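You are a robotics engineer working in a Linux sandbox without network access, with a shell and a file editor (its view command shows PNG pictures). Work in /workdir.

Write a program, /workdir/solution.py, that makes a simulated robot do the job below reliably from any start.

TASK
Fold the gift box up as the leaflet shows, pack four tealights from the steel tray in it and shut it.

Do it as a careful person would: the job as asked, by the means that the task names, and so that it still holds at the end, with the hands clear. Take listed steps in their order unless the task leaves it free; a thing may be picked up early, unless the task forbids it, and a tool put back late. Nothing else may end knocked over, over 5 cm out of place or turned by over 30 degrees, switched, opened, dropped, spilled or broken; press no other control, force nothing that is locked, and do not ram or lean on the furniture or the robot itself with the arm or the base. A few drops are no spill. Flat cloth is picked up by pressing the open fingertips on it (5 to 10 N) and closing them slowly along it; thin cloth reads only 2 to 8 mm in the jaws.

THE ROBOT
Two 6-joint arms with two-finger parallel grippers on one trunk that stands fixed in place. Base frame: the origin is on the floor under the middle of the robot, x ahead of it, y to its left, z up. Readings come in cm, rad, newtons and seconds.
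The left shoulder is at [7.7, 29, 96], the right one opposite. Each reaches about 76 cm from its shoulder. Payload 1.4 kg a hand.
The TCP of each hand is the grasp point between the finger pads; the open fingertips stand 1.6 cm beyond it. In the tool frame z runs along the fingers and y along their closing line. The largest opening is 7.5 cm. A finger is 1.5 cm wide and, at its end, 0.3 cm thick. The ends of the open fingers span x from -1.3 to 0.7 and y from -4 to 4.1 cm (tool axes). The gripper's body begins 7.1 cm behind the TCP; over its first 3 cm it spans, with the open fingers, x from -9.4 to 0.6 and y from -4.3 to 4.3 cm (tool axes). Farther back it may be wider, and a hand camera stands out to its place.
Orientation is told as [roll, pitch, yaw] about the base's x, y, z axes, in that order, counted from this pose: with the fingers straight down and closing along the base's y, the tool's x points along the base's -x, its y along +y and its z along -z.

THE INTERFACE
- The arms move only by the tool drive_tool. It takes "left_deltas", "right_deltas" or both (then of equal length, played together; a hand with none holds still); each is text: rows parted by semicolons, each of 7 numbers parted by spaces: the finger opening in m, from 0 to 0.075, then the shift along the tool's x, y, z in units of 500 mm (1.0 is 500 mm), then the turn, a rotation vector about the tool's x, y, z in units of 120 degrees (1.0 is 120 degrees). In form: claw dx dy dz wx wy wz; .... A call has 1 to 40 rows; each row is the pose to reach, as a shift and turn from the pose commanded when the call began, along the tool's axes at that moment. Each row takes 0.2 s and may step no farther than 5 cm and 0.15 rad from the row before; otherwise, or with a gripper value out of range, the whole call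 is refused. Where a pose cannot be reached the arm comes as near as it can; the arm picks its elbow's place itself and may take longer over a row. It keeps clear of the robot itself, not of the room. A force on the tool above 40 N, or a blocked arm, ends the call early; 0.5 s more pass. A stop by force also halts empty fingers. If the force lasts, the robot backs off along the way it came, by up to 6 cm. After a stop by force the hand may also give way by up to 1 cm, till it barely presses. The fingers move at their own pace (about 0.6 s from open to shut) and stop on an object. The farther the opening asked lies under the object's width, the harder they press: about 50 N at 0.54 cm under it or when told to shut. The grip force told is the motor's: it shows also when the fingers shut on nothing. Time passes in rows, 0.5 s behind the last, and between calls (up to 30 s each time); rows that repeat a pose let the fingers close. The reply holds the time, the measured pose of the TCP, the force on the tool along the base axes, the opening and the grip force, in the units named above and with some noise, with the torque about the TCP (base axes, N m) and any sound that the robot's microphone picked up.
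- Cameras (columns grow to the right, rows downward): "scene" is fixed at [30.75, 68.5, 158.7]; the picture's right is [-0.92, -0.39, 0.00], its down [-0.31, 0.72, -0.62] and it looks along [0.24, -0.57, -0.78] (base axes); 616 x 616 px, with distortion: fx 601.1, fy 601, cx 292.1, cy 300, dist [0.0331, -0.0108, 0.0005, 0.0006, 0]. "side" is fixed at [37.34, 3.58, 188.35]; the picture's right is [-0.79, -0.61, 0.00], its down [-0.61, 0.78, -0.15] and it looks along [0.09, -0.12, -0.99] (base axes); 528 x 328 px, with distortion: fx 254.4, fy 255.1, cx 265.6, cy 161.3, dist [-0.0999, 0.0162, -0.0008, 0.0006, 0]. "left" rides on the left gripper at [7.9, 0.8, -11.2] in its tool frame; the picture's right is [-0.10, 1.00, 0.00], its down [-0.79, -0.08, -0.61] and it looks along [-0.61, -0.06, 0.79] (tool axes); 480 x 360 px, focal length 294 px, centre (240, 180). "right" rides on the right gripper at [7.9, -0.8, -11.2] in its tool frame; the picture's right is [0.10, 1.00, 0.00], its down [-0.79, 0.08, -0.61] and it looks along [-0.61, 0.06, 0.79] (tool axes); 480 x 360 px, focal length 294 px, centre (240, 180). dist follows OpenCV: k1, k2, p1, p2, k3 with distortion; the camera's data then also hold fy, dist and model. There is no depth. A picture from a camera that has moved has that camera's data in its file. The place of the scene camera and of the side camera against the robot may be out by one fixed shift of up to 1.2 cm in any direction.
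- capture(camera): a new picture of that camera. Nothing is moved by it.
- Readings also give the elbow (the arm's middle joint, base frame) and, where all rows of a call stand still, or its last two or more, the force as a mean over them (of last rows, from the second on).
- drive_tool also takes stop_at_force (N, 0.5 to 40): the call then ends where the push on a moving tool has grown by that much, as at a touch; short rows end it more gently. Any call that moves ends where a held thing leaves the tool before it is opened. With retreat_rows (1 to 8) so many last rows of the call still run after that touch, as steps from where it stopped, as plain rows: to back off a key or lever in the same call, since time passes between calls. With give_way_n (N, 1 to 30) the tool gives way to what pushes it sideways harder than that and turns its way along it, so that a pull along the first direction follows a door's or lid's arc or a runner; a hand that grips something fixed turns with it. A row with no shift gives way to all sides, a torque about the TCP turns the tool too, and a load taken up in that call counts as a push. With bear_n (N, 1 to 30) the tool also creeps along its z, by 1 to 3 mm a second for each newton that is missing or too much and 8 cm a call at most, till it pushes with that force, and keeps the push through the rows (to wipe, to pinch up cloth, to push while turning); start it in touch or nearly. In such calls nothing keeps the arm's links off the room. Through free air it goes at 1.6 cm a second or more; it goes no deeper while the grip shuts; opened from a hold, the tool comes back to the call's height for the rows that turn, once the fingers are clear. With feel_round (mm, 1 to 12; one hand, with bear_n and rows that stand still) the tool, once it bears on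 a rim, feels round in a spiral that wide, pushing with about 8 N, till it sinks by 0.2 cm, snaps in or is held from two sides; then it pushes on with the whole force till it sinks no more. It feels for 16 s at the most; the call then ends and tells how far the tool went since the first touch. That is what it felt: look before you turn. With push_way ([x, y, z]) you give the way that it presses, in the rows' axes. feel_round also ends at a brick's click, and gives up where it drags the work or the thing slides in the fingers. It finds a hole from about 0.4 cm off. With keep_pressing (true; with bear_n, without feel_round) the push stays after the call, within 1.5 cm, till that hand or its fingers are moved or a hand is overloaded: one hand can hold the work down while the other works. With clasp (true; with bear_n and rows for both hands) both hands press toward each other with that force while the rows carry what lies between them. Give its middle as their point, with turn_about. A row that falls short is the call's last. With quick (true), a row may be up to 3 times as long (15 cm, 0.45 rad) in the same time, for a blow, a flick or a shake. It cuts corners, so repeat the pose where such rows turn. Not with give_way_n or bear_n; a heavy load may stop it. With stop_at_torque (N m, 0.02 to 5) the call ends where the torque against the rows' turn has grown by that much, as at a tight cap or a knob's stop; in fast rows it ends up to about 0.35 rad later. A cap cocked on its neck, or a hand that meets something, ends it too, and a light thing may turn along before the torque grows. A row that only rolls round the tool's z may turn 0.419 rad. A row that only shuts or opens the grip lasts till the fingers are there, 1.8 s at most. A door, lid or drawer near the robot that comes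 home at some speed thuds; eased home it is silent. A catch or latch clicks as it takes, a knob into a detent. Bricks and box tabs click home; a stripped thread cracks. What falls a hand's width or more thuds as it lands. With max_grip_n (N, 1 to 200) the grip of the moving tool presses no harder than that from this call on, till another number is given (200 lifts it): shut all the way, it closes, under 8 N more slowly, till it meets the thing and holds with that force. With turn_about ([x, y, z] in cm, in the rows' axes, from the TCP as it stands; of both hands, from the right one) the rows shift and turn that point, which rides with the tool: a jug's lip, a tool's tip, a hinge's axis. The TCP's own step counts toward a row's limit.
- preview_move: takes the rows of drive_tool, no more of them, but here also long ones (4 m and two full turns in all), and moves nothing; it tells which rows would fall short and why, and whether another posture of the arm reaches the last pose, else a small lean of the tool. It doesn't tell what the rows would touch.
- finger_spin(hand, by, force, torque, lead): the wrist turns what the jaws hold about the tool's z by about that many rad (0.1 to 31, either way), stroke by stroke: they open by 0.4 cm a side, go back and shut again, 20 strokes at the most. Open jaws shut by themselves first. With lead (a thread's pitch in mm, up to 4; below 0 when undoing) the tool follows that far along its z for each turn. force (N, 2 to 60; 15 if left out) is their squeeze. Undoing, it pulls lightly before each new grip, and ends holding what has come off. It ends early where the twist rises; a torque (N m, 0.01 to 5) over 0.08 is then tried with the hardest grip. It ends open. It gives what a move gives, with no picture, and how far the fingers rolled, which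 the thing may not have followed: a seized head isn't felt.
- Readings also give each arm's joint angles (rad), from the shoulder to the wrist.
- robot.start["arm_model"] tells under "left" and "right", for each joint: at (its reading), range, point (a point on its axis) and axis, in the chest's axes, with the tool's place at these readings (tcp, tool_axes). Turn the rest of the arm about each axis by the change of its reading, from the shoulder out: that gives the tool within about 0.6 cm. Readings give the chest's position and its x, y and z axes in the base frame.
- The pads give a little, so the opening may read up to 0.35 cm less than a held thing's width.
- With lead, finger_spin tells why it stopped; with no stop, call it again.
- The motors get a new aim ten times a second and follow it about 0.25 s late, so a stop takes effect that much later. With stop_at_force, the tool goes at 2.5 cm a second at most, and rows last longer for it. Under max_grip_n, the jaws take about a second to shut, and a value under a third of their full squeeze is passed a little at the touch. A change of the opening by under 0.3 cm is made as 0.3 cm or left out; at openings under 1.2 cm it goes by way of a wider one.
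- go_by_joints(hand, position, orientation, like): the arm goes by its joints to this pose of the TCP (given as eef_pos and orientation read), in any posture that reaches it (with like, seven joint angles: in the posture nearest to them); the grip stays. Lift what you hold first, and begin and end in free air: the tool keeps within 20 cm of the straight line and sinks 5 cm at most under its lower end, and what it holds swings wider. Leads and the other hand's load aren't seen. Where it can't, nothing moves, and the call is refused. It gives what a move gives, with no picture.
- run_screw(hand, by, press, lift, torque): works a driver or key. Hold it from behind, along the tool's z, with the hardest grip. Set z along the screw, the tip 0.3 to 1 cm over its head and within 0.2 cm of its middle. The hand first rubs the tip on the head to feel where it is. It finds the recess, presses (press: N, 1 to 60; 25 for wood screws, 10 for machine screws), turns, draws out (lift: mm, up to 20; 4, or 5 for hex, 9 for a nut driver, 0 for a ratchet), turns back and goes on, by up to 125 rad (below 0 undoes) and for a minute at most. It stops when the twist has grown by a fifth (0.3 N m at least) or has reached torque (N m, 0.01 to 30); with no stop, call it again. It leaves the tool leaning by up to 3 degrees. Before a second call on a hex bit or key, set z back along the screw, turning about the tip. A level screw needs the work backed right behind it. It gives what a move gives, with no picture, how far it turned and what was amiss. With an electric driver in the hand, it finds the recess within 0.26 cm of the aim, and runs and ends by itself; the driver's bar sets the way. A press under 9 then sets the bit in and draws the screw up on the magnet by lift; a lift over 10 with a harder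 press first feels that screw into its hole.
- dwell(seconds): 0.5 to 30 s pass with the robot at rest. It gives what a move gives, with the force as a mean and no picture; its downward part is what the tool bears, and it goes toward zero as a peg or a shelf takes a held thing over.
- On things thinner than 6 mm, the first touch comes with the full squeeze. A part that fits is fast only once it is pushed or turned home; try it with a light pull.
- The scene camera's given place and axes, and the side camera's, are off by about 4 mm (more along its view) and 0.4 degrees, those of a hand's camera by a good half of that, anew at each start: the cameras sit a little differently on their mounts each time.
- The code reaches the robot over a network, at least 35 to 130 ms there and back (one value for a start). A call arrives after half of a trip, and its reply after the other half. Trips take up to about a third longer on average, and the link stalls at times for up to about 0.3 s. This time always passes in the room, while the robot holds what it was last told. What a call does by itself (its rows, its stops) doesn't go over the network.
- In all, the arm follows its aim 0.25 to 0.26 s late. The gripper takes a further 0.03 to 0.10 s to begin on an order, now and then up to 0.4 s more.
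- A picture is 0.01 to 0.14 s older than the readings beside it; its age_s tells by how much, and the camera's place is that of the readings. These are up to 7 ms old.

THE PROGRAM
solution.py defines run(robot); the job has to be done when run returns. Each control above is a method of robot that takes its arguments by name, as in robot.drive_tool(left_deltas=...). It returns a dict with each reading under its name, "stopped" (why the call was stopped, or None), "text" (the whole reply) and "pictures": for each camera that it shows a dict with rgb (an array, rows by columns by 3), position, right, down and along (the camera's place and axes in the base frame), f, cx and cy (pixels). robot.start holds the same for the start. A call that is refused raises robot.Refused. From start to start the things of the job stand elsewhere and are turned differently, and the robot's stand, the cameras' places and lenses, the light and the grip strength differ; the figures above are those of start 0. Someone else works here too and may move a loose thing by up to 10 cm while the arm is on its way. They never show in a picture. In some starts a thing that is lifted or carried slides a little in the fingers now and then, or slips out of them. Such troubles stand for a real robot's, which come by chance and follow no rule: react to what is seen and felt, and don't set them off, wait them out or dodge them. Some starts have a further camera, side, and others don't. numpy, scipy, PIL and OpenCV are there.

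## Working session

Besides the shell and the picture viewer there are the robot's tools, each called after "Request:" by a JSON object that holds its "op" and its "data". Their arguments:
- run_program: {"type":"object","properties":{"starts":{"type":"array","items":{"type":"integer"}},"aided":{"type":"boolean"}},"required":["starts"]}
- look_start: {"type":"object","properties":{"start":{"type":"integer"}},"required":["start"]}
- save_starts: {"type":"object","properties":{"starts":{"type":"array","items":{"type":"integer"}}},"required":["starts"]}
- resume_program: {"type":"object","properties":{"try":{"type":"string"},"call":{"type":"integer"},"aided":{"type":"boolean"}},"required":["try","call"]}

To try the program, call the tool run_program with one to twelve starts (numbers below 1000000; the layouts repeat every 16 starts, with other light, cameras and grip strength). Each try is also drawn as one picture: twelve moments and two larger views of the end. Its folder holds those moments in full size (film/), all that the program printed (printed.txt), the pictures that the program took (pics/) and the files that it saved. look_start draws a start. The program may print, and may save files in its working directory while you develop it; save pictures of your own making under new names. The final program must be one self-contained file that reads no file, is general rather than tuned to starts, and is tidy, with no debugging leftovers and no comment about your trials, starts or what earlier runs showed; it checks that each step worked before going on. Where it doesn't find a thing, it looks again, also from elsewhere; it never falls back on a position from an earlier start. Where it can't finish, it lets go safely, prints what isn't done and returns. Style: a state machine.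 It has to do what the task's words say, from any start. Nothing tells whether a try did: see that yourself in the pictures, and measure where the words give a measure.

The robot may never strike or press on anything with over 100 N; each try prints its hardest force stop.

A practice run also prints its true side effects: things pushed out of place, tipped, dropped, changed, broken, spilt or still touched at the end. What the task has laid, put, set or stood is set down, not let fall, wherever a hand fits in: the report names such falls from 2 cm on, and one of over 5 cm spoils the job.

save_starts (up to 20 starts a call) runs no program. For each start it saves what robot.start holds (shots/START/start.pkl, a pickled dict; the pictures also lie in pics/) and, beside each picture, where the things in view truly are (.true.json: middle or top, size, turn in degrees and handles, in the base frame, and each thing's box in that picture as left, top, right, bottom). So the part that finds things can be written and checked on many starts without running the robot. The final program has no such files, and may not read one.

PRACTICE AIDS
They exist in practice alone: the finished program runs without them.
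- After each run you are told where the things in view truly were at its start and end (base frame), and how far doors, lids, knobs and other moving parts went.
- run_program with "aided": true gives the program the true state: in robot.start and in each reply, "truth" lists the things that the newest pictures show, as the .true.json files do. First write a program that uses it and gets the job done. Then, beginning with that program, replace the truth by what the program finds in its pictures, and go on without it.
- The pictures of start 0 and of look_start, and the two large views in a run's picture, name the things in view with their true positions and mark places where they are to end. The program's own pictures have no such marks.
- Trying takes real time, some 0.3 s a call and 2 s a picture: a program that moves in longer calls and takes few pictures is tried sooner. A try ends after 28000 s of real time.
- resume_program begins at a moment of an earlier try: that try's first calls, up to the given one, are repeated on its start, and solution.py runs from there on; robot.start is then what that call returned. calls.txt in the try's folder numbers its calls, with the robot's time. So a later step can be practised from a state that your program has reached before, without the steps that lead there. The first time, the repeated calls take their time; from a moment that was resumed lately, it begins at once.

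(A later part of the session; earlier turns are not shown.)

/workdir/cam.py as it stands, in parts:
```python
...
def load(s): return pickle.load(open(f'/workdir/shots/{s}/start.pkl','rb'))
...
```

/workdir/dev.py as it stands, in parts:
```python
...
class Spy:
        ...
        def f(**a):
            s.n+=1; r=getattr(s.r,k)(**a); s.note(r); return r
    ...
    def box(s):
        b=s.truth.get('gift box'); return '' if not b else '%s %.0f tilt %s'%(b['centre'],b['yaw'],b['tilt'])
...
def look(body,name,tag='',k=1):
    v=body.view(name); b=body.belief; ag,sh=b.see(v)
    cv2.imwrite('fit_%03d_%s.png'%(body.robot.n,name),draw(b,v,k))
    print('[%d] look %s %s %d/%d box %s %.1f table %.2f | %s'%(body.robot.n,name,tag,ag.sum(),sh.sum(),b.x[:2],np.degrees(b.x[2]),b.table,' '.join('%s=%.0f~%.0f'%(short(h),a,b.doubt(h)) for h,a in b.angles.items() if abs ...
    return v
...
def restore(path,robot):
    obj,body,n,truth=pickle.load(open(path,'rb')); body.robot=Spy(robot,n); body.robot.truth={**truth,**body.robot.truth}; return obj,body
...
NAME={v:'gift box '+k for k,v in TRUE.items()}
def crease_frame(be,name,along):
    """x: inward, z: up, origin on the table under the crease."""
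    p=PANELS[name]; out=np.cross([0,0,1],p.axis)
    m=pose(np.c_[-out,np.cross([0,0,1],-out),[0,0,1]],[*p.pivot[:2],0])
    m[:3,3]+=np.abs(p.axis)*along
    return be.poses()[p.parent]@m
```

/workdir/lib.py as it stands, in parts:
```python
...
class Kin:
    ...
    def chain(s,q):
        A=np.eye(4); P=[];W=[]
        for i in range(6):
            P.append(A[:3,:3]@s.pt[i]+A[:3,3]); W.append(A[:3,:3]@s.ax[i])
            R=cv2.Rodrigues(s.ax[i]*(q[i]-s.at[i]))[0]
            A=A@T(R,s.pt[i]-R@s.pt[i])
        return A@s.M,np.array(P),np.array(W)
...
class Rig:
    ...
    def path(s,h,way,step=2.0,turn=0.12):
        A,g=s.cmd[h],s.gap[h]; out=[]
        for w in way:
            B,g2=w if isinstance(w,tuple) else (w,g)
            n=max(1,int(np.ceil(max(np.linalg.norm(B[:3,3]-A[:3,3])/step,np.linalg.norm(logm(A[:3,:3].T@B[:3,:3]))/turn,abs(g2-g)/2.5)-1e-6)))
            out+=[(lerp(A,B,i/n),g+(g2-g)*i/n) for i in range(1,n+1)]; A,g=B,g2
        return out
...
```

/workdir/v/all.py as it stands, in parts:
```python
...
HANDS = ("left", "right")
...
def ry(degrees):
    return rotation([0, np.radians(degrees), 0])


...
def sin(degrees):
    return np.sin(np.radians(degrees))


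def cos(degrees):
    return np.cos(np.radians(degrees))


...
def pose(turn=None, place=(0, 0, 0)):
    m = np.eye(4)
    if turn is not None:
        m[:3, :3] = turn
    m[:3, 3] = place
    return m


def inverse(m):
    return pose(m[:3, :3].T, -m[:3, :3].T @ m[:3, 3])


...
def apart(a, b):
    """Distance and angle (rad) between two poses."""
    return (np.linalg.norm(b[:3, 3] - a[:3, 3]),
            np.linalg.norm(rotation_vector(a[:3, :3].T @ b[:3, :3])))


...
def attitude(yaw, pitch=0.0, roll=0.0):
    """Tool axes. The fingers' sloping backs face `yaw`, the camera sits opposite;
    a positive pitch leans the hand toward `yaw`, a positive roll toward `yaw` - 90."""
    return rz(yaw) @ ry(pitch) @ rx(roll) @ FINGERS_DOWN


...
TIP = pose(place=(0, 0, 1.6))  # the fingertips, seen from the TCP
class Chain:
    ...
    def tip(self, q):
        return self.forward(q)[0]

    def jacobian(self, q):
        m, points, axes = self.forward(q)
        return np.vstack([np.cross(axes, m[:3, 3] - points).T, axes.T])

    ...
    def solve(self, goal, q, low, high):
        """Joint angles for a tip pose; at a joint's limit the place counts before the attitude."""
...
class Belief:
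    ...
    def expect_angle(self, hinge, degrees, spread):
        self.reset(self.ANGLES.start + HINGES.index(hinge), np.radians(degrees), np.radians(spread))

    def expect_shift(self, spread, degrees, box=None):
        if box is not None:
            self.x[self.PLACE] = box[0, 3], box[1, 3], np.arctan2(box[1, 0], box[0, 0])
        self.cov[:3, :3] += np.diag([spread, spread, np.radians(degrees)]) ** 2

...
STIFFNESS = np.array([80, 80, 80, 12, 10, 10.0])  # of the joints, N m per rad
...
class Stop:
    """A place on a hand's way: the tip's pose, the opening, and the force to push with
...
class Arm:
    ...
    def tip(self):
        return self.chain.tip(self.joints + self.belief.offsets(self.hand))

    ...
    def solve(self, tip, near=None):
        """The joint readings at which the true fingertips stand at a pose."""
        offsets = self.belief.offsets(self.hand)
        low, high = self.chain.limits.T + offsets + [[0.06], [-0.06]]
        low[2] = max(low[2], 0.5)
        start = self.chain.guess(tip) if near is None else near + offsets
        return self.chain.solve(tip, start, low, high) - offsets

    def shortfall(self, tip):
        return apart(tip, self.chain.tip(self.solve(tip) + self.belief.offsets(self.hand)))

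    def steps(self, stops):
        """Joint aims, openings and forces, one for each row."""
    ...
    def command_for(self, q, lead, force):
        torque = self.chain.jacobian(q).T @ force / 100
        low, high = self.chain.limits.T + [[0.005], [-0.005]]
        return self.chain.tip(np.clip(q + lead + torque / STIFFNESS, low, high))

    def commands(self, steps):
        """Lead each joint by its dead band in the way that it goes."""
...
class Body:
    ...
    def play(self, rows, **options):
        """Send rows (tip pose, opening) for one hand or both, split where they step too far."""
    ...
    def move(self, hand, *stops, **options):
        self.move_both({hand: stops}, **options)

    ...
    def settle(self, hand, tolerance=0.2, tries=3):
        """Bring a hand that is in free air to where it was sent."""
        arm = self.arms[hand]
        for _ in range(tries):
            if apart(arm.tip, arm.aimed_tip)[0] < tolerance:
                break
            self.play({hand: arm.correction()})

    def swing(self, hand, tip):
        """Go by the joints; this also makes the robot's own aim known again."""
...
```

View /workdir/start0/pics/000_scene.png

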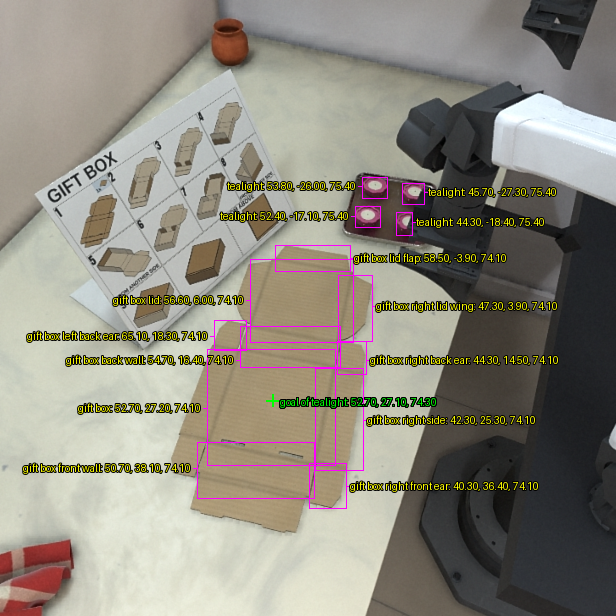

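```bash
cd /workdir; ls v | head -80; ls runs; ls shots/4; cat shots/4/pics/*scene.true.json | head -c 3500
```

```text
a.png
all.py
b.png
blank.png
blank_avg.npy
cal.pkl
leaf.png
left.png
sc0.png
sc1.png
side.png
top.png
002_start2
003_start0
004_start9
005_start4
006_start10
006_start4
007_start4
008_start20
008_start36
008_start4
009_start4
010_start4
011_start4
012_start4
013_start4
014_start4
015_start4
016_start4
017_start4
018_start4
pics
start.pkl
{"time_s": 0.0, "things": [{"name": "gift box", "centre": [36.0, 14.0, 74.1], "size": [16.3, 17.3, 0.3], "yaw": -172.0, "tilt": 0, "foot_top_z": [74.0, 74.3], "box": [69, 348, 234, 453]}, {"name": "tealight", "centre": [29.7, -34.6, 75.4], "size": [4.9, 4.9, 2.0], "yaw": 81.0, "tilt": 0, "foot_top_z": [74.4, 76.4], "box": [366, 258, 394, 279]}, {"name": "gift box inside", "top": [36.0, 13.8, 74.3], "size": [13.6, 13.6], "yaw": -172.0}, {"name": "tealight", "centre": [41.8, -36.0, 75.4], "size": [4.9, 4.9, 2.0], "yaw": 61.0, "tilt": 0, "foot_top_z": [74.4, 76.4], "box": [316, 234, 344, 254]}, {"name": "tealight", "centre": [35.9, -29.2, 75.4], "size": [4.9, 4.9, 2.0], "yaw": 101.0, "tilt": 0, "foot_top_z": [74.4, 76.4], "box": [319, 258, 349, 279]}, {"name": "tealight", "centre": [35.6, -41.4, 75.4], "size": [4.9, 4.9, 2.0], "yaw": 41.0, "tilt": 0, "foot_top_z": [74.4, 76.4], "box": [361, 233, 388, 253]}, {"name": "steel tray", "centre": [35.7, -35.3, 74.6], "size": [17.0, 19.0, 1.2], "yaw": -139.0, "tilt": 0, "foot_top_z": [74.0, 75.2], "box": [306, 232, 406, 292]}, {"name": "gift box right lid wing", "centre": [29.5, -9.1, 74.1], "handles": [[28.4, -10.4, 74.1]], "moves": "turns", "axis": [-0.14, 0.99, 0.0], "pivot": [31.3, -8.5, 74.1], "now": 0.0, "shut_open": [90.0, 0.0], "box": [263, 315, 319, 364]}, {"name": "gift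 box right back ear", "centre": [27.1, 1.6, 74.1], "handles": [[27.8, -0.4, 74.1]], "moves": "turns", "axis": [-0.99, -0.14, 0.0], "pivot": [26.6, 4.2, 74.1], "now": 0.0, "shut_open": [90.0, 0.0], "box": [236, 368, 275, 385]}, {"name": "gift box lid", "centre": [39.0, -7.5, 74.1], "moves": "turns", "axis": [-0.99, -0.14, 0.0], "pivot": [37.8, 0.6, 74.1], "now": 0.0, "shut_open": [90.0, 0.0], "box": [170, 298, 306, 354]}, {"name": "gift box back wall", "centre": [37.5, 3.0, 74.1], "moves": "turns", "axis": [-0.99, -0.14, 0.0], "pivot": [37.2, 5.4, 74.1], "now": -0.0, "shut_open": [90.0, 0.0], "box": [149, 333, 204, 368]}, {"name": "gift box right side", "centre": [25.5, 12.5, 74.1], "moves": "turns", "axis": [-0.14, 0.99, 0.0], "pivot": [27.9, 12.8, 74.1], "now": 0.0, "shut_open": [90.0, 0.0], "box": [164, 384, 236, 453]}, {"name": "gift box lid flap", "centre": [40.4, -17.5, 74.1], "handles": [[40.5, -18.7, 74.1]], "moves": "turns", "axis": [-0.99, -0.14, 0.0], "pivot": [40.1, -15.5, 74.1], "now": 0.0, "shut_open": [90.0, 0.0], "box": [260, 283, 308, 312]}, {"name": "gift box left lid wing", "centre": [48.5, -6.5, 74.1], "handles": [[50.0, -7.3, 74.1]], "moves": "turns", "axis": [0.14, -0.99, 0.0], "pivot": [46.6, -6.4, 74.1], "now": 0.0, "shut_open": [90.0, 0.0], "box": [167, 286, 209, 332]}, {"name": "gift box left back ear", "centre": [47.9, 4.5, 74.1], "handles": [[47.3, 2.3, 74.1]], "moves": "turns", "axis": [-0.99, -0.14, 0.0], "pivot": [47.6, 7.2, 74.1], "now": 0.0, "shut_open": [90.0, 0.0], "box": [125, 325, 168, 348]}, {"name": "gift box right front ear", "centre": [24.0, 23.6, 74.1], "handles": [[24.1, 25.9, 74.1]], "moves": "turns", "axis": [0.99, 0.14, 0.0], "pivot": [24.3, 20.7, 74.1], "now": -0.0, "shut_open": [90.0, 0.0], "box": [142, 452, 170, 474]}]}
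```

View /workdir/v/leaf.png

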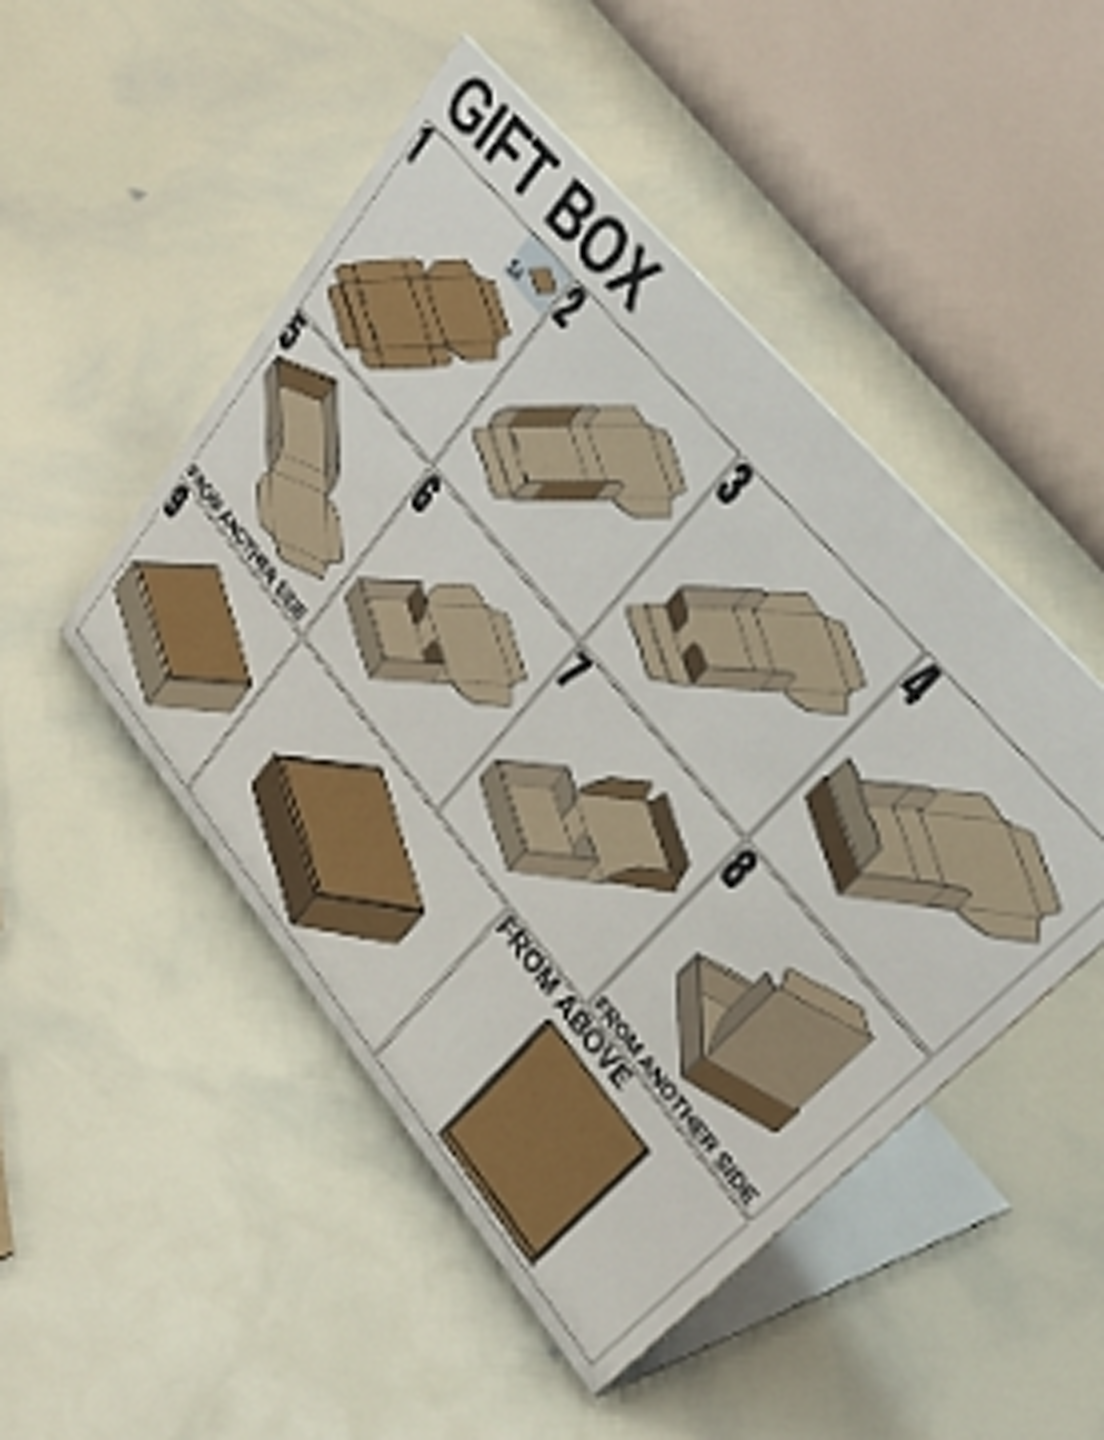

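View /workdir/start0/pics/000_left.png

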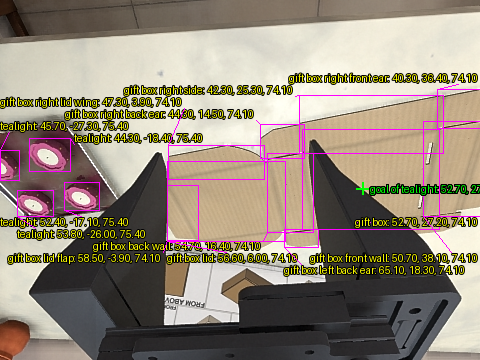

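View /workdir/start0/pics/000_side.png

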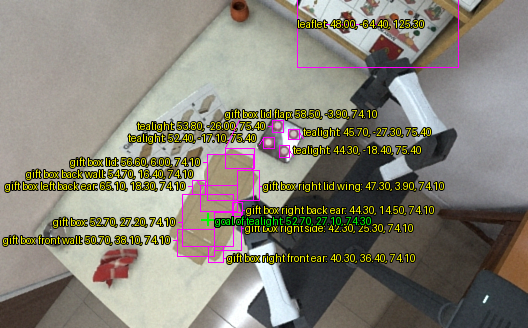

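```bash
cd /workdir/runs; for d in 010_start4 011_start4 012_start4 018_start4; do echo == $d; (cat $d/log.txt 2>/dev/null || cat $d/printed.txt) | cut -c1-230 | head -42; done
```

```text
== 010_start4
N3 P12 pitch 0 share 0.8 z -0.09:  t0:2.5(6.94,3.7,11) t2:5.3(6.94,3.4,10) t4:0.4(4.18,0.5,10)
   rest 0.4 [36.4, 14.1, 74.1] -172 tilt 0
[19] look left  100/161 box [37.22 13.9 ] -171.4 table 74.01 | 
N14 P18 pitch 0 share 0.8 z -0.22:  t0:3.0(7.04,8.8,16) t2:5.6(6.22,5.2,10) t4:0.8(5.07,0.2,15)
   rest 0.8 [36.2, 14.0, 74.2] -172 tilt 0
[30] look left  105/160 box [37.12 13.88] -171.3 table 74.00 | 
N20 P22 pitch 0 share 0.8 z -0.30:  t0:3.6(6.66,16.4,20) t2:6.7(6.63,17.3,20) t4:9.5(6.60,16.4,19) t6:12.0(6.60,17.0,19) t7:13.1(6.60,16.4,19) t8:14.9(6.56,17.1,19) t9:16.2(6.56,16.0,19) t10:2.3(4.18,0.0,16) t11:2.3(2.55,0.1,17) t
   rest 2.3 [35.7, 13.7, 74.2] -172 tilt 0
[56] look left  101/159 box [36.71 13.52] -170.9 table 74.00 | 
N14 P18 pitch -20 share 0.8 z -0.08:  t0:5.5(7.11,9.9,16) t2:7.9(7.11,9.3,15) t4:11.6(6.94,9.7,14) t6:14.6(6.77,9.9,16) t7:16.1(6.77,8.8,15) t8:17.0(6.77,8.5,16) t9:19.0(6.60,9.1,16) t10:20.5(6.60,8.4,15) t11:5.4(5.27,0.0,15) t12:
   rest 5.4 [34.9, 13.7, 74.2] -171 tilt 0
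[82] look left  109/155 box [35.94 13.68] -170.1 table 74.00 | 
N14 P18 pitch 20 share 0.8 z -0.13:  t0:8.7(6.46,9.7,16) t2:11.2(6.43,10.0,16) t4:14.0(6.43,7.7,16) t6:16.7(6.29,9.4,17) t7:18.6(6.15,10.3,15) t8:19.6(6.15,10.2,16) t9:20.4(6.12,9.3,17) t10:21.9(6.12,8.1,16) t11:23.8(5.98,9.3,16) 
   rest 9.3 [34.7, 13.2, 74.2] -171 tilt 0
[108] look left  76/162 box [35.97 12.99] -170.2 table 74.00 | 
== 011_start4
[11] look right  86/123 box [37.02 13.87] -171.4 table 74.02 | 
[15] look right  120/195 box [36.6  13.95] -172.1 table 73.97 | 
   [16] !! None ['right hand out of reach, approached as far as the arm can: row 3 (row 3: the arm would meet the other arm; short by 0.8 cm and 0.0 rad)']
   [17] !! None ['right hand out of reach, approached as far as the arm can: row 1 (row 1: the arm would meet the other arm; short by 0.7 cm and 0.017 rad)']
[19]              r tip [-9.88  6.84  2.58] err [-0.18  1.84  0.58] rot [ 0. -1. -1.] gap 7.51 grip 0.1 |  | [36.0, 14.0, 74.1] -172 tilt 0
N14 P24 pitch -20 share 0.8 z -0.05:  t0:3.6(6.90,14.3,22) t2:6.4(6.87,13.8,22) t4:9.0(6.87,12.8,22) t6:12.1(6.83,11.3,21) t8:14.4(6.83,10.6,21) t9:0.1(6.29,0.1,22)
   rest 0.1 [35.9, 14.1, 74.2] -172 tilt 0
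[39] look left  63/104 box [36.58 14.1 ] -171.5 table 73.96 | 
N14 P24 pitch -20 share 0.8 z 0.06:  t0:3.5(6.94,14.5,21) t2:6.2(6.94,14.4,22) t4:9.1(6.94,13.6,22) t6:12.0(6.90,11.9,21) t8:14.2(6.90,10.3,21) t9:0.0(5.41,0.2,22)
   rest 0.0 [35.9, 14.3, 74.1] -172 tilt 0
[55] look left  65/105 box [36.69 14.31] -171.3 table 73.96 | 
N14 P24 pitch -20 share 0.8 z 0.01:  t0:3.5(6.90,13.6,22) t2:5.9(6.90,12.7,22) t4:8.8(6.87,11.4,22) t6:11.6(6.87,10.3,22) t8:13.7(6.83,8.8,22) t9:0.0(5.44,0.0,22)
   rest 0.0 [35.8, 14.4, 74.1] -171 tilt 0
[74] look left  65/104 box [36.58 14.43] -171.1 table 73.96 | 
== 012_start4
N25 P27 pitch 0 share 0.8 z -0.25:  t0:3.6(7.00,22.5,24) t4:9.2(6.97,21.0,24) t6:11.5(6.36,10.2,21) t8:0.0(4.66,0.0,23)
   rest 0.0 [35.7, 13.8, 74.2] -172 tilt 0
[20] look left  79/158 box [36.48 13.59] -170.9 table 74.00 | 
N25 P27 pitch 0 share 0.8 z -0.18:  t0:3.4(6.83,21.2,23) t4:9.5(6.80,22.4,24) t6:12.2(6.77,21.8,24) t8:15.2(6.73,20.3,23) t10:0.0(3.98,0.0,23)
   rest 0.0 [35.6, 13.7, 74.2] -172 tilt 0
[34] look left  81/158 box [36.47 13.53] -170.8 table 74.00 | 
N25 P27 pitch 0 share 0.8 z -0.14:  t0:3.3(6.80,22.5,24) t4:9.0(6.77,20.9,24) t6:0.2(5.47,0.1,24)
   rest 0.2 [35.4, 13.6, 74.2] -172 tilt 0
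[46] look left  77/157 box [36.32 13.47] -170.6 table 74.00 | 
N25 P27 pitch 0 share 0.8 z -0.07:  t0:3.2(6.97,22.1,25) t4:9.0(6.94,20.7,24) t6:0.3(2.31,0.9,24)
   rest 0.3 [35.5, 13.5, 74.1] -171 tilt 0
[58] look left  78/159 box [36.42 13.44] -170.4 table 74.00 | 
N25 P27 pitch 0 share 0.8 z -0.09:  t0:3.5(6.87,22.5,24) t4:9.2(6.83,20.6,24) t6:11.2(5.85,11.2,23) t8:0.4(4.15,0.1,24)
   rest 0.4 [35.0, 13.3, 74.1] -171 tilt 0
[72] look left  78/157 box [36.03 13.14] -170.0 table 74.00 | 
== 018_start4
[11] look left  77/159 box [36.72 13.65] -171.3 table 74.01 | 
side- round 0 a0 0.0 g0 7.21 N 15.5: 5:6.2(7.17/7.20,14.4) 10:11.3(7.14/7.18,12.3) back 3.8 -> rest 0.9 [35.9, 13.9, 74.1] -172 tilt 0
side- round 1 a0 0.9 g0 7.04 N 10.7: 7:7.3(7.00/7.03,9.1) 13:13.9(6.97/7.00,16.0) back 5.9 -> rest 0.5 [35.9, 13.9, 74.2] -172 tilt 0
[32] look left  77/158 box [36.68 13.67] -171.4 table 74.00 | 
side- round 2 a0 0.5 g0 7.14 N 16.2: 6:7.0(7.11/7.13,14.4) 12:12.8(7.07/7.11,12.8) back 4.6 -> rest 0.8 [35.8, 13.9, 74.2] -172 tilt 0
side- round 3 a0 0.8 g0 7.14 N 15.9: 7:7.2(7.11/7.13,15.8) 12:13.7(7.07/7.10,12.5) back 5.0 -> rest 0.7 [35.8, 13.9, 74.2] -172 tilt 0
[55] look left  81/159 box [36.67 13.72] -171.4 table 74.00 | 
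side- round 4 a0 0.7 g0 7.21 N 12.3: 6:7.4(7.17/7.20,11.7) 12:13.6(7.14/7.17,8.3) back 5.0 -> rest 0.6 [35.8, 13.9, 74.2] -172 tilt 0
side- round 5 a0 0.6 g0 6.97 N 16.1: 6:7.1(6.94/6.96,14.9) 12:12.7(6.90/6.94,12.7) back 4.8 -> rest 0.7 [35.7, 13.9, 74.2] -172 tilt 0
[78] look left  82/159 box [36.68 13.64] -171.5 table 74.00 | 
CHECKPOINT s1 call 79
[81] look left  56/69 box [36.72 13.29] -171.6 table 74.00 | 
wing- round 0 a0 0.0 g0 5.07 N 5.0: 5:0.1(4.49/5.07,0.0) -> rest 0.1 [35.8, 13.9, 74.2] -172 tilt 0
[92] look left  53/71 box [36.89 13.31] -171.3 table 73.99 | 
wing- round 1 a0 0.1 g0 7.07 N 10.1: 5:0.1(6.53/7.06,0.0) -> rest 0.1 [35.7, 14.0, 74.2] -172 tilt 0
[103] look left  54/72 box [36.95 13.51] -171.6 table 73.99 | 
wing- round 2 a0 0.1 g0 5.81 N 5.9: 5:0.1(5.20/5.80,0.0) -> rest 0.1 [35.8, 14.0, 74.2] -172 tilt 0
[114] look left  56/71 box [37.02 13.55] -171.3 table 73.99 | 
wing- round 3 a0 0.1 g0 5.81 N 5.5: 5:0.1(5.17/5.80,0.1) -> rest 0.1 [35.8, 14.0, 74.2] -172 tilt 0
[124] look left  56/70 box [37.1  13.68] -171.3 table 73.99 | 
wing- round 4 a0 0.1 g0 5.47 N 4.9: 5:0.1(4.90/5.47,0.0) -> rest 0.1 [35.9, 14.0, 74.2] -172 tilt 0
[135] look left  57/73 box [37.2  13.59] -171.0 table 73.98 | 
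wing- round 5 a0 0.1 g0 5.68 N 4.5: 5:0.1(5.07/5.67,0.0) -> rest 0.1 [36.0, 14.0, 74.2] -171 tilt 0
[145] look left  55/70 box [37.29 13.77] -170.8 table 73.98 | 
CHECKPOINT w1 call 145
[148] look left  26/79 box [37.53 14.02] -171.3 table 73.98 | 
rim round 0 a0 -0.0 g0 2.35 N 0.1: 5:0.3(1.63/2.38,0.0) -> rest 0.4 [36.7, 16.1, 74.1] -172 tilt 0
[158] look left  20/78 box [38.18 14.23] -171.9 table 73.98 | 
rim round 1 a0 0.4 g0 2.58 N 0.0: 6:0.4(2.01/2.61,0.0) -> rest 0.4 [37.4, 18.4, 74.1] -173 tilt 0
[168] look left  12/78 box [38.97 14.38] -172.3 table 73.98 | 
rim round 2 a0 0.4 g0 2.21 N 0.0: 6:0.4(1.53/2.25,0.0) -> rest 0.4 [37.7, 21.1, 74.2] -172 tilt 0
[179] look left  8/76 box [39.55 14.55] -172.5 table 73.98 | 
rim round 3 a0 0.4 g0 2.18 N 0.0: 6:0.4(1.46/2.22,0.1) -> rest 0.4 [38.6, 24.0, 74.2] -172 tilt 0
[190] look left  8/77 box [40.81 14.94] -172.2 table 73.98 | 
rim round 4 a0 0.4 g0 2.31 N 0.1: 6:0.4(1.60/2.35,0.1) -> rest 0.4 [39.1, 26.7, 74.1] -172 tilt 0
[201] look left  8/75 box [41.79 15.37] -171.6 table 73.98 | 
rim round 5 a0 0.4 g0 2.62 N 0.0: 6:0.4(1.94/2.65,0.0) -> rest 0.4 [39.8, 29.2, 74.1] -172 tilt 0
[210] look left  8/75 box [42.79 15.71] -171.8 table 73.98 | 
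```

```bash
cd /workdir; cat >> dev.py <<'EOF'
def best_yaw(arm,C,x=0,tilts=(0,35)):
    best=[]
    for yaw in (90,-90):
        cost=0
        for t in tilts:
            T=C@pose(ry(t)@attitude(yaw,0),[x,0,1]); q=arm.solve(T); d,an=arm.shortfall(T)
            cost+=d+10*an+0.3*abs(q[5])
        best.append((cost,yaw))
    return min(best)[1]
EOF
cat > solution.py <<'EOF'
import sys; sys.path.insert(0,'/workdir')
from dev import *
def run(robot):
    _,b=restore('/workdir/runs/008_start4/pre.pkl',robot); be=b.belief; spy=b.robot
    L,R=HANDS
    def lift(H,name,along,r,pitch=0,N=20,P=34,push=0,D=7.0,sh0=0.4):
        a=b.arms[H]
        ang=lambda: spy.truth[NAME[name]]['now']
        C=crease_frame(be,name,along); yaw=best_yaw(a,C)
        b.swing(H,C@pose(attitude(yaw,0),[-1,0,14])); be.expect_shift(0.5,2); look(b,H)
        C=crease_frame(be,name,along)
        b.move(H,Stop(C@pose(attitude(yaw,0),[-1,0,6]),7.5)); look(b,H)
        C=crease_frame(be,name,along); d=D-r
        side=np.sign((attitude(yaw)[:,1])[0]); t0=0
        def pinch(t,g,P,share=1.0,gap=None,v=1.0,f=0):
            return Stop(C@pose(ry(t+t0)@attitude(yaw,pitch),[d-g/2*cos(t),0,0.26+g/2*sin(t)]),gap,C[:3,:3]@[f,0,-P],v,side*g/2*share)
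        def state():
            m=inverse(C)@a.tip; y=m[:3,1]*side
            return -np.degrees(np.arcsin(y[2])),m[:3,3]+y*a.opening/2
        def txt():
            t,p=state(); return '%.1f(g%.2f N%.0f t%.1f x%.2f z%.2f P%.0f)'%(ang(),a.opening,a.squeeze,t,p[0],p[2],spy.last[H+'_force'][2])
        b.move(H,Stop(C@pose(attitude(yaw,pitch),[d-3.75,0,1]),7.5)); b.settle(H)
        b.move(H,pinch(-2,7.5,0,v=0.7),pinch(-2,7.5,20,0)); out='%s yaw %d d %.2f: down %s'%(name,yaw,d,txt())
        t0=state()[0]+2
        rows=a.commands(a.steps([pinch(-2,7.5,28,sh0)])); n=len(rows)
        rows+=[(q[0],0) for q in a.commands(a.steps([pinch(-2,D,28,sh0)]*5))]
        b.play({H:rows},max_grip_n=N); a.gap=0; out+='\n   catch '+txt()
        g0=a.opening; d=g0-r
        def geom(A):
            x,z=d+r*cos(A),r*sin(A); return np.degrees(np.arctan2(z,x))-2*max(0,1-A/30),np.hypot(x,z)
        for A in (0,6,12,15,18,22,27,33,40,50,60):
            t,g=geom(A); b.move(H,pinch(t,g,P,f=push,v=0.5)); out+='\n   %d:'%A+txt()
            if a.squeeze<2 or ang()<A/2-1: break
        a.gap=a.opening; b.move(H,pinch(t,g,10,gap=7.5)); b.move(H,Stop(C@pose(attitude(yaw,pitch),[d-3.75,0,7]),7.5))
        print(out,'\n   -> rest %.1f'%ang(),spy.box())
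        be.expect_angle(name,ang(),2); be.expect_shift(1,3); look(b,H)
        b.move(H,Stop(C@pose(attitude(yaw,0),[0,0,14]),7.5))
    lift(L,'side-',0,4.75)
    lift(L,'rim',0,5.36)
    lift(L,'side+',0,4.75,N=16)
    b.swing(L,pose(attitude(180+30),[30,45,95]))
    lift(R,'wing+',23,4.0)
    lift(R,'wing-',23,4.0,N=16)
    lift(R,'flap',0,3.83)
EOF
```

```text
(no output)
```

Request:
{"op": "resume_program", "data": {"try": "008_start4", "call": 9, "aided": true}}

```text
start 4: the program crashed; ended at 103 s after 80 calls; force stops 0; side effects: none; picture: runs/019_start4/film.png
truly, at the start (base frame, cm): gift box middle [36.0, 14.0, 74.1], turned -172.0 degrees; tealight middle [29.7, -34.6, 75.4], turned 81.0 degrees; gift box inside top [36.0, 13.8, 74.3], turned -172.0 degrees; tealight middle [41.8, -36.0, 75.4], turned 61.0 degrees; tealight middle [35.9, -29.2, 75.4], turned 101.0 degrees; tealight middle [35.6, -41.4, 75.4], turned 41.0 degrees; steel tray middle [35.7, -35.3, 74.6], turned -139.0 degrees; gift box right lid wing middle [29.5, -9.1, 74.1], turned to 0.0 degrees (shut 90.0, open 0.0); gift box right back ear middle [27.1, 1.6, 74.1], turned to 0.0 degrees (shut 90.0, open 0.0); gift box lid middle [39.0, -7.5, 74.1], turned to 0.0 degrees (shut 90.0, open 0.0); gift box back wall middle [37.5, 3.0, 74.1], turned to -0.0 degrees (shut 90.0, open 0.0); gift box right side middle [25.5, 12.5, 74.1], turned to 0.0 degrees (shut 90.0, open 0.0); gift box lid flap middle [40.4, -17.5, 74.1], turned to 0.0 degrees (shut 90.0, open 0.0); gift box left lid wing middle [48.5, -6.5, 74.1], turned to 0.0 degrees (shut 90.0, open 0.0); gift box left back ear middle [47.9, 4.5, 74.1], turned to 0.0 degrees (shut 90.0, open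 0.0); gift box right front ear middle [24.0, 23.6, 74.1], turned to -0.0 degrees (shut 90.0, open 0.0)
truly, at the end (base frame, cm): gift box middle [36.4, 13.7, 74.2], turned -172.0 degrees; tealight middle [29.7, -34.6, 75.4], turned 81.0 degrees; gift box inside top [36.4, 13.6, 74.3], turned -172.0 degrees; tealight middle [41.8, -36.0, 75.4], turned 61.0 degrees; tealight middle [35.9, -29.2, 75.4], turned 101.0 degrees; tealight middle [35.6, -41.4, 75.4], turned 41.0 degrees; gift box right lid wing middle [30.0, -9.3, 74.2], turned to 0.4 degrees (shut 90.0, open 0.0); gift box lid middle [39.4, -7.7, 74.1], turned to 0.0 degrees (shut 90.0, open 0.0); gift box lid flap middle [40.8, -17.7, 74.2], turned to 0.1 degrees (shut 90.0, open 0.0); gift box right back ear middle [27.7, 1.4, 75.1], turned to 0.1 degrees (shut 90.0, open 0.0); gift box back wall middle [38.0, 2.8, 74.2], turned to -0.0 degrees (shut 90.0, open 0.0); gift box left lid wing middle [48.9, -6.7, 74.2], turned to 0.0 degrees (shut 90.0, open 0.0); gift box left back ear middle [48.3, 4.3, 74.8], turned to 0.0 degrees (shut 90.0, open 0.0); gift box right side middle [26.1, 12.3, 75.1], turned to 22.0 degrees (shut 90.0, open 0.0); steel tray middle [35.7, -35.3, 74.6], turned -139.0 degrees; gift box inner wall middle [34.1, 30.1, 74.4], turned to 5.6 degrees (shut 90.0, open 0.0)
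truly, parts that move: gift box right lid wing turns from 90 (shut) to 0 (open) degrees: 0 at the start, 0 to 0.4 on the way, 0.4 at the end; gift box right back ear turns from 90 (shut) to 0 (open) degrees: 0 at the start, 0 to 0.1 on the way, 0.1 at the end; gift box lid turns from 90 (shut) to 0 (open) degrees: 0 at the start, 0 to 0 on the way, 0 at the end; gift box back wall turns from 90 (shut) to 0 (open) degrees: -0 at the start, -0 to 0.1 on the way, -0 at the end; gift box right side turns from 90 (shut) to 0 (open) degrees: 0 at the start, 0 to 46.9 on the way, 22 at the end; gift box lid flap turns from 90 (shut) to 0 (open) degrees: 0 at the start, 0 to 0.1 on the way, 0.1 at the end; gift box left lid wing turns from 90 (shut) to 0 (open) degrees: 0 at the start, 0 to 0 on the way, 0 at the end; gift box left back ear turns from 90 (shut) to 0 (open) degrees: 0 at the start, 0 to 0 on the way, 0 at the end
Traceback (most recent call last):
  File "solution.py", line 42, in run
    lift(R,'wing+',23,4.0)
    ~~~~^^^^^^^^^^^^^^^^^^
  File "solution.py", line 32, in lift
    t,g=geom(A); b.move(H,pinch(t,g,P,f=push,v=0.5)); out+='\n   %d:'%A+txt()
                 ~~~~~~^^^^^^^^^^^^^^^^^^^^^^^^^^^^^
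  File "/workdir/v/all.py", line 721, in move
    self.move_both({hand: stops}, **options)
    ~~~~~~~~~~~~~~^^^^^^^^^^^^^^^^^^^^^^^^^^
  File "/workdir/v/all.py", line 724, in move_both
    self.play({hand: self.arms[hand].commands(self.arms[hand].steps(stops))
    ~~~~~~~~~^^^^^^^^^^^^^^^^^^^^^^^^^^^^^^^^^^^^^^^^^^^^^^^^^^^^^^^^^^^^^^
  File "/workdir/v/all.py", line 718, in play
    raise Stopped(reply["stopped"])
dev.Stopped: stopped in row 2 (right hand): the arm was blocked (hand on something outside); the commanded pose is now the measured one
```

```bash
cd /workdir; D=$(ls -d runs/*|tail -1); echo $D; cat $D/log.txt
```

```text
runs/019_start4
[11] look left  127/163 box [36.6  13.73] -171.3 table 74.00 | 
[13] look left  62/158 box [36.57 13.7 ] -171.3 table 73.98 | 
side- yaw 90 d 2.25: down 0.0(g7.48 N0 t-2.4 x2.49 z0.01 P18)
   catch 0.3(g7.11 N17 t-2.6 x2.44 z-0.13 P26)
   0:0.4(g7.11 N16 t-2.5 x2.44 z-0.19 P29)
   6:7.4(g7.11 N16 t2.1 x2.55 z-0.18 P30)
   12:13.4(g7.04 N17 t6.0 x2.58 z-0.18 P29)
   15:16.2(g7.00 N16 t7.8 x2.60 z-0.13 P29)
   18:19.8(g6.97 N17 t10.1 x2.64 z-0.17 P28)
   22:24.4(g6.90 N16 t13.3 x2.64 z-0.12 P29)
   27:29.8(g6.83 N18 t16.8 x2.67 z-0.14 P30)
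   33:34.8(g6.12 N11 t22.0 x2.10 z-0.27 P28)
   40:14.4(g4.73 N0 t27.4 x1.11 z-0.16 P22) 
   -> rest 14.4 [35.4, 13.7, 74.2] -171 tilt 0
[30] look left  70/150 box [36.14 13.72] -170.5 table 73.99 | s-=14~2
[33] look left  64/91 box [36.5  13.94] -170.2 table 73.99 | s-=14~1
[35] look left  48/79 box [36.48 13.81] -170.2 table 73.99 | s-=14~1
rim yaw 90 d 1.64: down 0.1(g7.48 N0 t-1.5 x1.41 z-0.19 P13)
   catch 0.3(g6.63 N17 t-1.8 x1.38 z-0.24 P23)
   0:0.3(g6.63 N17 t-1.4 x1.16 z-0.32 P26)
   6:3.7(g6.63 N16 t3.3 x1.32 z-0.44 P31)
   12:7.3(g6.56 N17 t8.7 x1.37 z-0.46 P30)
   15:9.0(g6.53 N16 t11.2 x1.36 z-0.45 P30)
   18:10.7(g6.49 N18 t13.7 x1.36 z-0.45 P30)
   22:13.1(g6.46 N16 t17.3 x1.48 z-0.38 P30)
   27:13.4(g6.09 N11 t21.8 x1.31 z-0.25 P30)
   33:13.2(g5.37 N8 t27.4 x0.74 z-0.19 P27) 
   -> rest 0.6 [35.3, 13.7, 74.2] -171 tilt 0
[52] look left  46/76 box [35.93 13.97] -170.7 table 73.99 | s-=13~1
[55] look left  88/157 box [36.01 13.65] -170.6 table 73.99 | s-=13~1
[57] look left  54/145 box [35.98 13.65] -170.4 table 73.99 | s-=13~1
side+ yaw -90 d 2.25: down 0.0(g7.48 N0 t-1.2 x1.92 z0.02 P15)
   catch 0.2(g7.00 N16 t-1.1 x1.96 z-0.03 P26)
   0:0.2(g7.00 N17 t-0.7 x1.75 z-0.14 P30)
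   6:6.8(g6.97 N15 t3.8 x1.73 z-0.31 P31)
   12:13.8(g6.94 N12 t8.3 x1.81 z-0.27 P32)
   15:16.8(g6.90 N10 t10.2 x1.79 z-0.28 P32)
   18:21.1(g6.83 N15 t13.1 x1.83 z-0.26 P32)
   22:25.3(g6.80 N12 t15.8 x1.87 z-0.25 P32)
   27:31.2(g6.70 N16 t19.7 x1.89 z-0.26 P32)
   33:36.9(g6.60 N10 t23.4 x1.96 z-0.22 P32)
   40:43.5(g6.19 N10 t28.7 x1.80 z0.02 P33)
   50:46.8(g5.17 N8 t37.1 x1.22 z0.04 P29)
   60:46.9(g4.42 N16 t44.7 x0.64 z0.02 P30) 
   -> rest 22.0 [36.4, 13.7, 74.2] -172 tilt 0
[76] look left  67/141 box [36.92 13.69] -171.4 table 74.00 | s+=22~2 s-=13~1
[80] look right  154/203 box [37.24 13.63] -170.8 table 74.00 | rim=2~1 s+=21~1 s-=13~1
[82] look right  51/117 box [37.29 13.69] -170.6 table 73.99 | rim=3~1 s+=21~1 s-=13~1
   [89] !! stopped in row 2 (right hand): the arm was blocked (hand on something outside); the commanded pose is now the measured one ['stops so far: 1', 'stopped in row 2 (right hand): the arm was blocked (hand on something outside); the commanded pose is now the measured one']
```

```bash
cd /workdir; tail -5 runs/019_start4/calls.txt | cut -c1-400; cat > t1.py <<'EOF'
from dev import *
_,b,n,tr=pickle.load(open('/workdir/runs/008_start4/pre.pkl','rb')); be=b.belief
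for H,name,al,r in (('left','side-',0,4.75),('left','rim',0,5.36),('left','side+',0,4.75),('right','wing+',23,4),('right','wing-',23,4),('right','flap',0,3.83)):
    a=b.arms[H]; C=crease_frame(be,name,al); yaw=best_yaw(a,C)
    side=np.sign((attitude(yaw)[:,1])[0])
    for P,sh in ((28,0.4),(34,1)):
        s=Stop(C@pose(attitude(yaw,0),[7-r-3.5,0,0.26]),None,[0,0,-P],1,side*3.5*sh)
        q=a.solve(s.tip); c=a.command_for(q,0,s.force); t=a.chain.tip(q)
        print(name,yaw,P,'q',q,'dq',a.chain.jacobian(q).T@s.force/100/STIFFNESS,'apart',np.round(apart(c@inverse(TIP),t@inverse(TIP)),2),c[:3,3]-t[:3,3])
EOF
python3 t1.py
```

```text
85 95.8 s drive_tool
86 97.8 s drive_tool
87 99.9 s drive_tool
88 101.4 s drive_tool
89 103.0 s drive_tool
side- 90 28 q [ 0.43  0.91  1.4   0.87  1.56 -0.97] dq [ 0.    0.13  0.06 -0.11 -0.07 -0.  ] apart [7.46 0.11] [-3.24  0.   -6.78]
side- 90 34 q [ 0.43  0.91  1.4   0.87  1.56 -0.97] dq [ 0.    0.15  0.07 -0.18 -0.05 -0.  ] apart [8.23 0.06] [-2.12 -0.04 -7.96]
rim 90 28 q [0.   0.55 2.1  0.54 1.56 0.18] dq [ 0.    0.09  0.04 -0.12  0.07  0.  ] apart [3.63 0.07] [-0.87  1.21 -3.35]
rim 90 34 q [0.   0.55 2.1  0.54 1.56 0.18] dq [ 0.    0.11  0.05 -0.14  0.15  0.  ] apart [4.88 0.15] [-1.41  2.75 -3.94]
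side+ -90 28 q [ 0.77  0.5   2.17  0.51  1.56 -0.63] dq [ 0.    0.09  0.04 -0.09 -0.1  -0.01] apart [3.95 0.11] [-2.53  0.01 -3.14]
side+ -90 34 q [ 0.77  0.5   2.17  0.51  1.56 -0.63] dq [ 0.    0.11  0.06 -0.07 -0.17 -0.01] apart [5.8 0.2] [-4.76  0.2  -3.66]
wing+ 90 28 q [ 0.76  0.61  1.99  0.55  1.57 -0.96] dq [ 0.    0.11  0.06 -0.03 -0.12  0.  ] apart [6.33 0.18] [-4.76 -1.39 -4.24]
wing+ 90 34 q [ 0.76  0.61  1.99  0.55  1.57 -0.96] dq [ 0.    0.14  0.08  0.01 -0.19  0.  ] apart [9.03 0.3 ] [-7.63 -2.39 -4.88]
wing- -90 28 q [ 0.57  1.08  1.07  0.99  1.57 -1.15] dq [ 0.    0.15  0.07 -0.07 -0.1  -0.  ] apart [9.89 0.18] [-5.06 -1.12 -8.56]
wing- -90 34 q [ 0.57  1.08  1.07  0.99  1.57 -1.15] dq [ 0.    0.18  0.08 -0.14 -0.09 -0.  ] apart [10.91  0.15] [ -4.37  -0.87 -10.04]
flap -90 28 q [0.35 0.81 1.6  0.73 1.57 0.21] dq [ 0.    0.13  0.06 -0.09  0.06 -0.  ] apart [6.49 0.11] [-2.56 -2.18 -5.65]
flap -90 34 q [0.35 0.81 1.6  0.73 1.57 0.21] dq [ 0.    0.15  0.07 -0.1   0.15 -0.  ] apart [8.28 0.19] [-3.18 -4.03 -6.68]
```

```bash
cd /workdir; cat > solution.py <<'EOF'
import sys; sys.path.insert(0,'/workdir')
from dev import *
def run(robot):
    _,b=restore('/workdir/runs/008_start4/pre.pkl',robot); be=b.belief; spy=b.robot
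    L,R=HANDS
    def test(H,name,al,r,flip=1,rate=2,start=20):
        a=b.arms[H]; C=crease_frame(be,name,al); yaw=best_yaw(a,C)*flip
        side=np.sign((attitude(yaw)[:,1])[0])
        def S(P,z=0.26,sh=1): return Stop(C@pose(ry(4)@attitude(yaw,0),[7-r-3.5,0,z]),7.0,[0,0,-P],1,side*3.5*sh)
        b.swing(H,S(0,8).tip); b.move(H,S(0,0.6)); b.move(H,S(start)); out='%s %s yaw %d rate %d:'%(H,name,yaw,rate)
        try:
            for P in range(start+rate,47,rate):
                dq=a.chain.jacobian(a.aim).T@S(P).force/100/STIFFNESS
                b.move(H,S(P)); d,an=apart(a.command@inverse(TIP),a.chain.tip(a.joints)@inverse(TIP))
                last=' P%d F%s d%.1f a%.2f dq%s'%(P,spy.last[H+'_force'],d,an,dq)
            b.move(H,S(0,5))
        except Stopped as e: last+='\n    STOP at %d dq %s %s'%(P,dq,str(e)[:80]); print(spy.last[H+'_force'])
        print(out,last)
        a.command=a.chain.tip(a.joints) if 'STOP' in last else a.command
        a.aim=a.joints.copy(); a.force*=0; a.lead*=0
        b.move(H,S(0,6)); b.swing(H,S(0,12).tip)
    test(L,'side-',0,4.75)
    test(L,'side+',0,4.75)
    b.swing(L,pose(attitude(180+30),[30,45,95]))
    test(R,'wing+',23,4.0)
    test(R,'wing+',23,4.0,rate=1,start=26)
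    test(R,'wing-',23,4.0)
    test(R,'flap',0,3.83)
    test(R,'flap',0,3.83,rate=8)
EOF
```

```text
(no output)
```

Request:
{"op": "resume_program", "data": {"try": "008_start4", "call": 9, "aided": true}}

```text
start 4: the program ran to its end; ended at 126 s after 102 calls; force stops 2, the hardest at 42 N; side effects: none; picture: runs/020_start4/film.png
truly, at the start (base frame, cm): gift box middle [36.0, 14.0, 74.1], turned -172.0 degrees; tealight middle [29.7, -34.6, 75.4], turned 81.0 degrees; gift box inside top [36.0, 13.8, 74.3], turned -172.0 degrees; tealight middle [41.8, -36.0, 75.4], turned 61.0 degrees; tealight middle [35.9, -29.2, 75.4], turned 101.0 degrees; tealight middle [35.6, -41.4, 75.4], turned 41.0 degrees; steel tray middle [35.7, -35.3, 74.6], turned -139.0 degrees; gift box right lid wing middle [29.5, -9.1, 74.1], turned to 0.0 degrees (shut 90.0, open 0.0); gift box right back ear middle [27.1, 1.6, 74.1], turned to 0.0 degrees (shut 90.0, open 0.0); gift box lid middle [39.0, -7.5, 74.1], turned to 0.0 degrees (shut 90.0, open 0.0); gift box back wall middle [37.5, 3.0, 74.1], turned to -0.0 degrees (shut 90.0, open 0.0); gift box right side middle [25.5, 12.5, 74.1], turned to 0.0 degrees (shut 90.0, open 0.0); gift box lid flap middle [40.4, -17.5, 74.1], turned to 0.0 degrees (shut 90.0, open 0.0); gift box left lid wing middle [48.5, -6.5, 74.1], turned to 0.0 degrees (shut 90.0, open 0.0); gift box left back ear middle [47.9, 4.5, 74.1], turned to 0.0 degrees (shut 90.0, open 0.0); gift box right front ear middle [24.0, 23.6, 74.1], turned to -0.0 degrees (shut 90.0, open 0.0)
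truly, at the end (base frame, cm): gift box middle [35.9, 13.9, 74.2], turned -172.0 degrees; tealight middle [29.7, -34.6, 75.4], turned 81.0 degrees; gift box inside top [35.9, 13.7, 74.3], turned -172.0 degrees; tealight middle [41.8, -36.0, 75.4], turned 61.0 degrees; tealight middle [35.9, -29.2, 75.4], turned 101.0 degrees; tealight middle [35.6, -41.4, 75.4], turned 41.0 degrees; gift box lid flap middle [40.2, -17.5, 74.2], turned to 0.1 degrees (shut 90.0, open 0.0); gift box lid middle [38.8, -7.5, 74.1], turned to 0.0 degrees (shut 90.0, open 0.0); gift box left lid wing middle [48.4, -6.6, 74.2], turned to 0.2 degrees (shut 90.0, open 0.0); gift box right lid wing middle [29.4, -9.1, 74.2], turned to 0.1 degrees (shut 90.0, open 0.0); gift box back wall middle [37.4, 2.9, 74.2], turned to -0.0 degrees (shut 90.0, open 0.0); gift box left back ear middle [47.9, 4.4, 74.2], turned to 0.0 degrees (shut 90.0, open 0.0); steel tray middle [35.7, -35.3, 74.6], turned -139.0 degrees; gift box right back ear middle [27.0, 1.5, 74.2], turned to 0.0 degrees (shut 90.0, open 0.0); gift box inner wall middle [33.7, 30.2, 74.2], turned to -0.0 degrees (shut 90.0, open 0.0); gift box wall top middle [34.1, 27.6, 74.2], turned to -0.0 degrees (shut 90.0, open 0.0)
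truly, parts that move: gift box right lid wing turns from 90 (shut) to 0 (open) degrees: 0 at the start, -0.1 to 0.1 on the way, 0.1 at the end; gift box right back ear turns from 90 (shut) to 0 (open) degrees: 0 at the start, 0 to 0 on the way, 0 at the end; gift box lid turns from 90 (shut) to 0 (open) degrees: 0 at the start, 0 to 0 on the way, 0 at the end; gift box back wall turns from 90 (shut) to 0 (open) degrees: -0 at the start, -0 to -0 on the way, -0 at the end; gift box right side turns from 90 (shut) to 0 (open) degrees: 0 at the start, 0 to 0 on the way, 0 at the end; gift box lid flap turns from 90 (shut) to 0 (open) degrees: 0 at the start, 0 to 0.1 on the way, 0.1 at the end; gift box left lid wing turns from 90 (shut) to 0 (open) degrees: 0 at the start, 0 to 0.2 on the way, 0.2 at the end; gift box left back ear turns from 90 (shut) to 0 (open) degrees: 0 at the start, 0 to 0 on the way, 0 at the end
```

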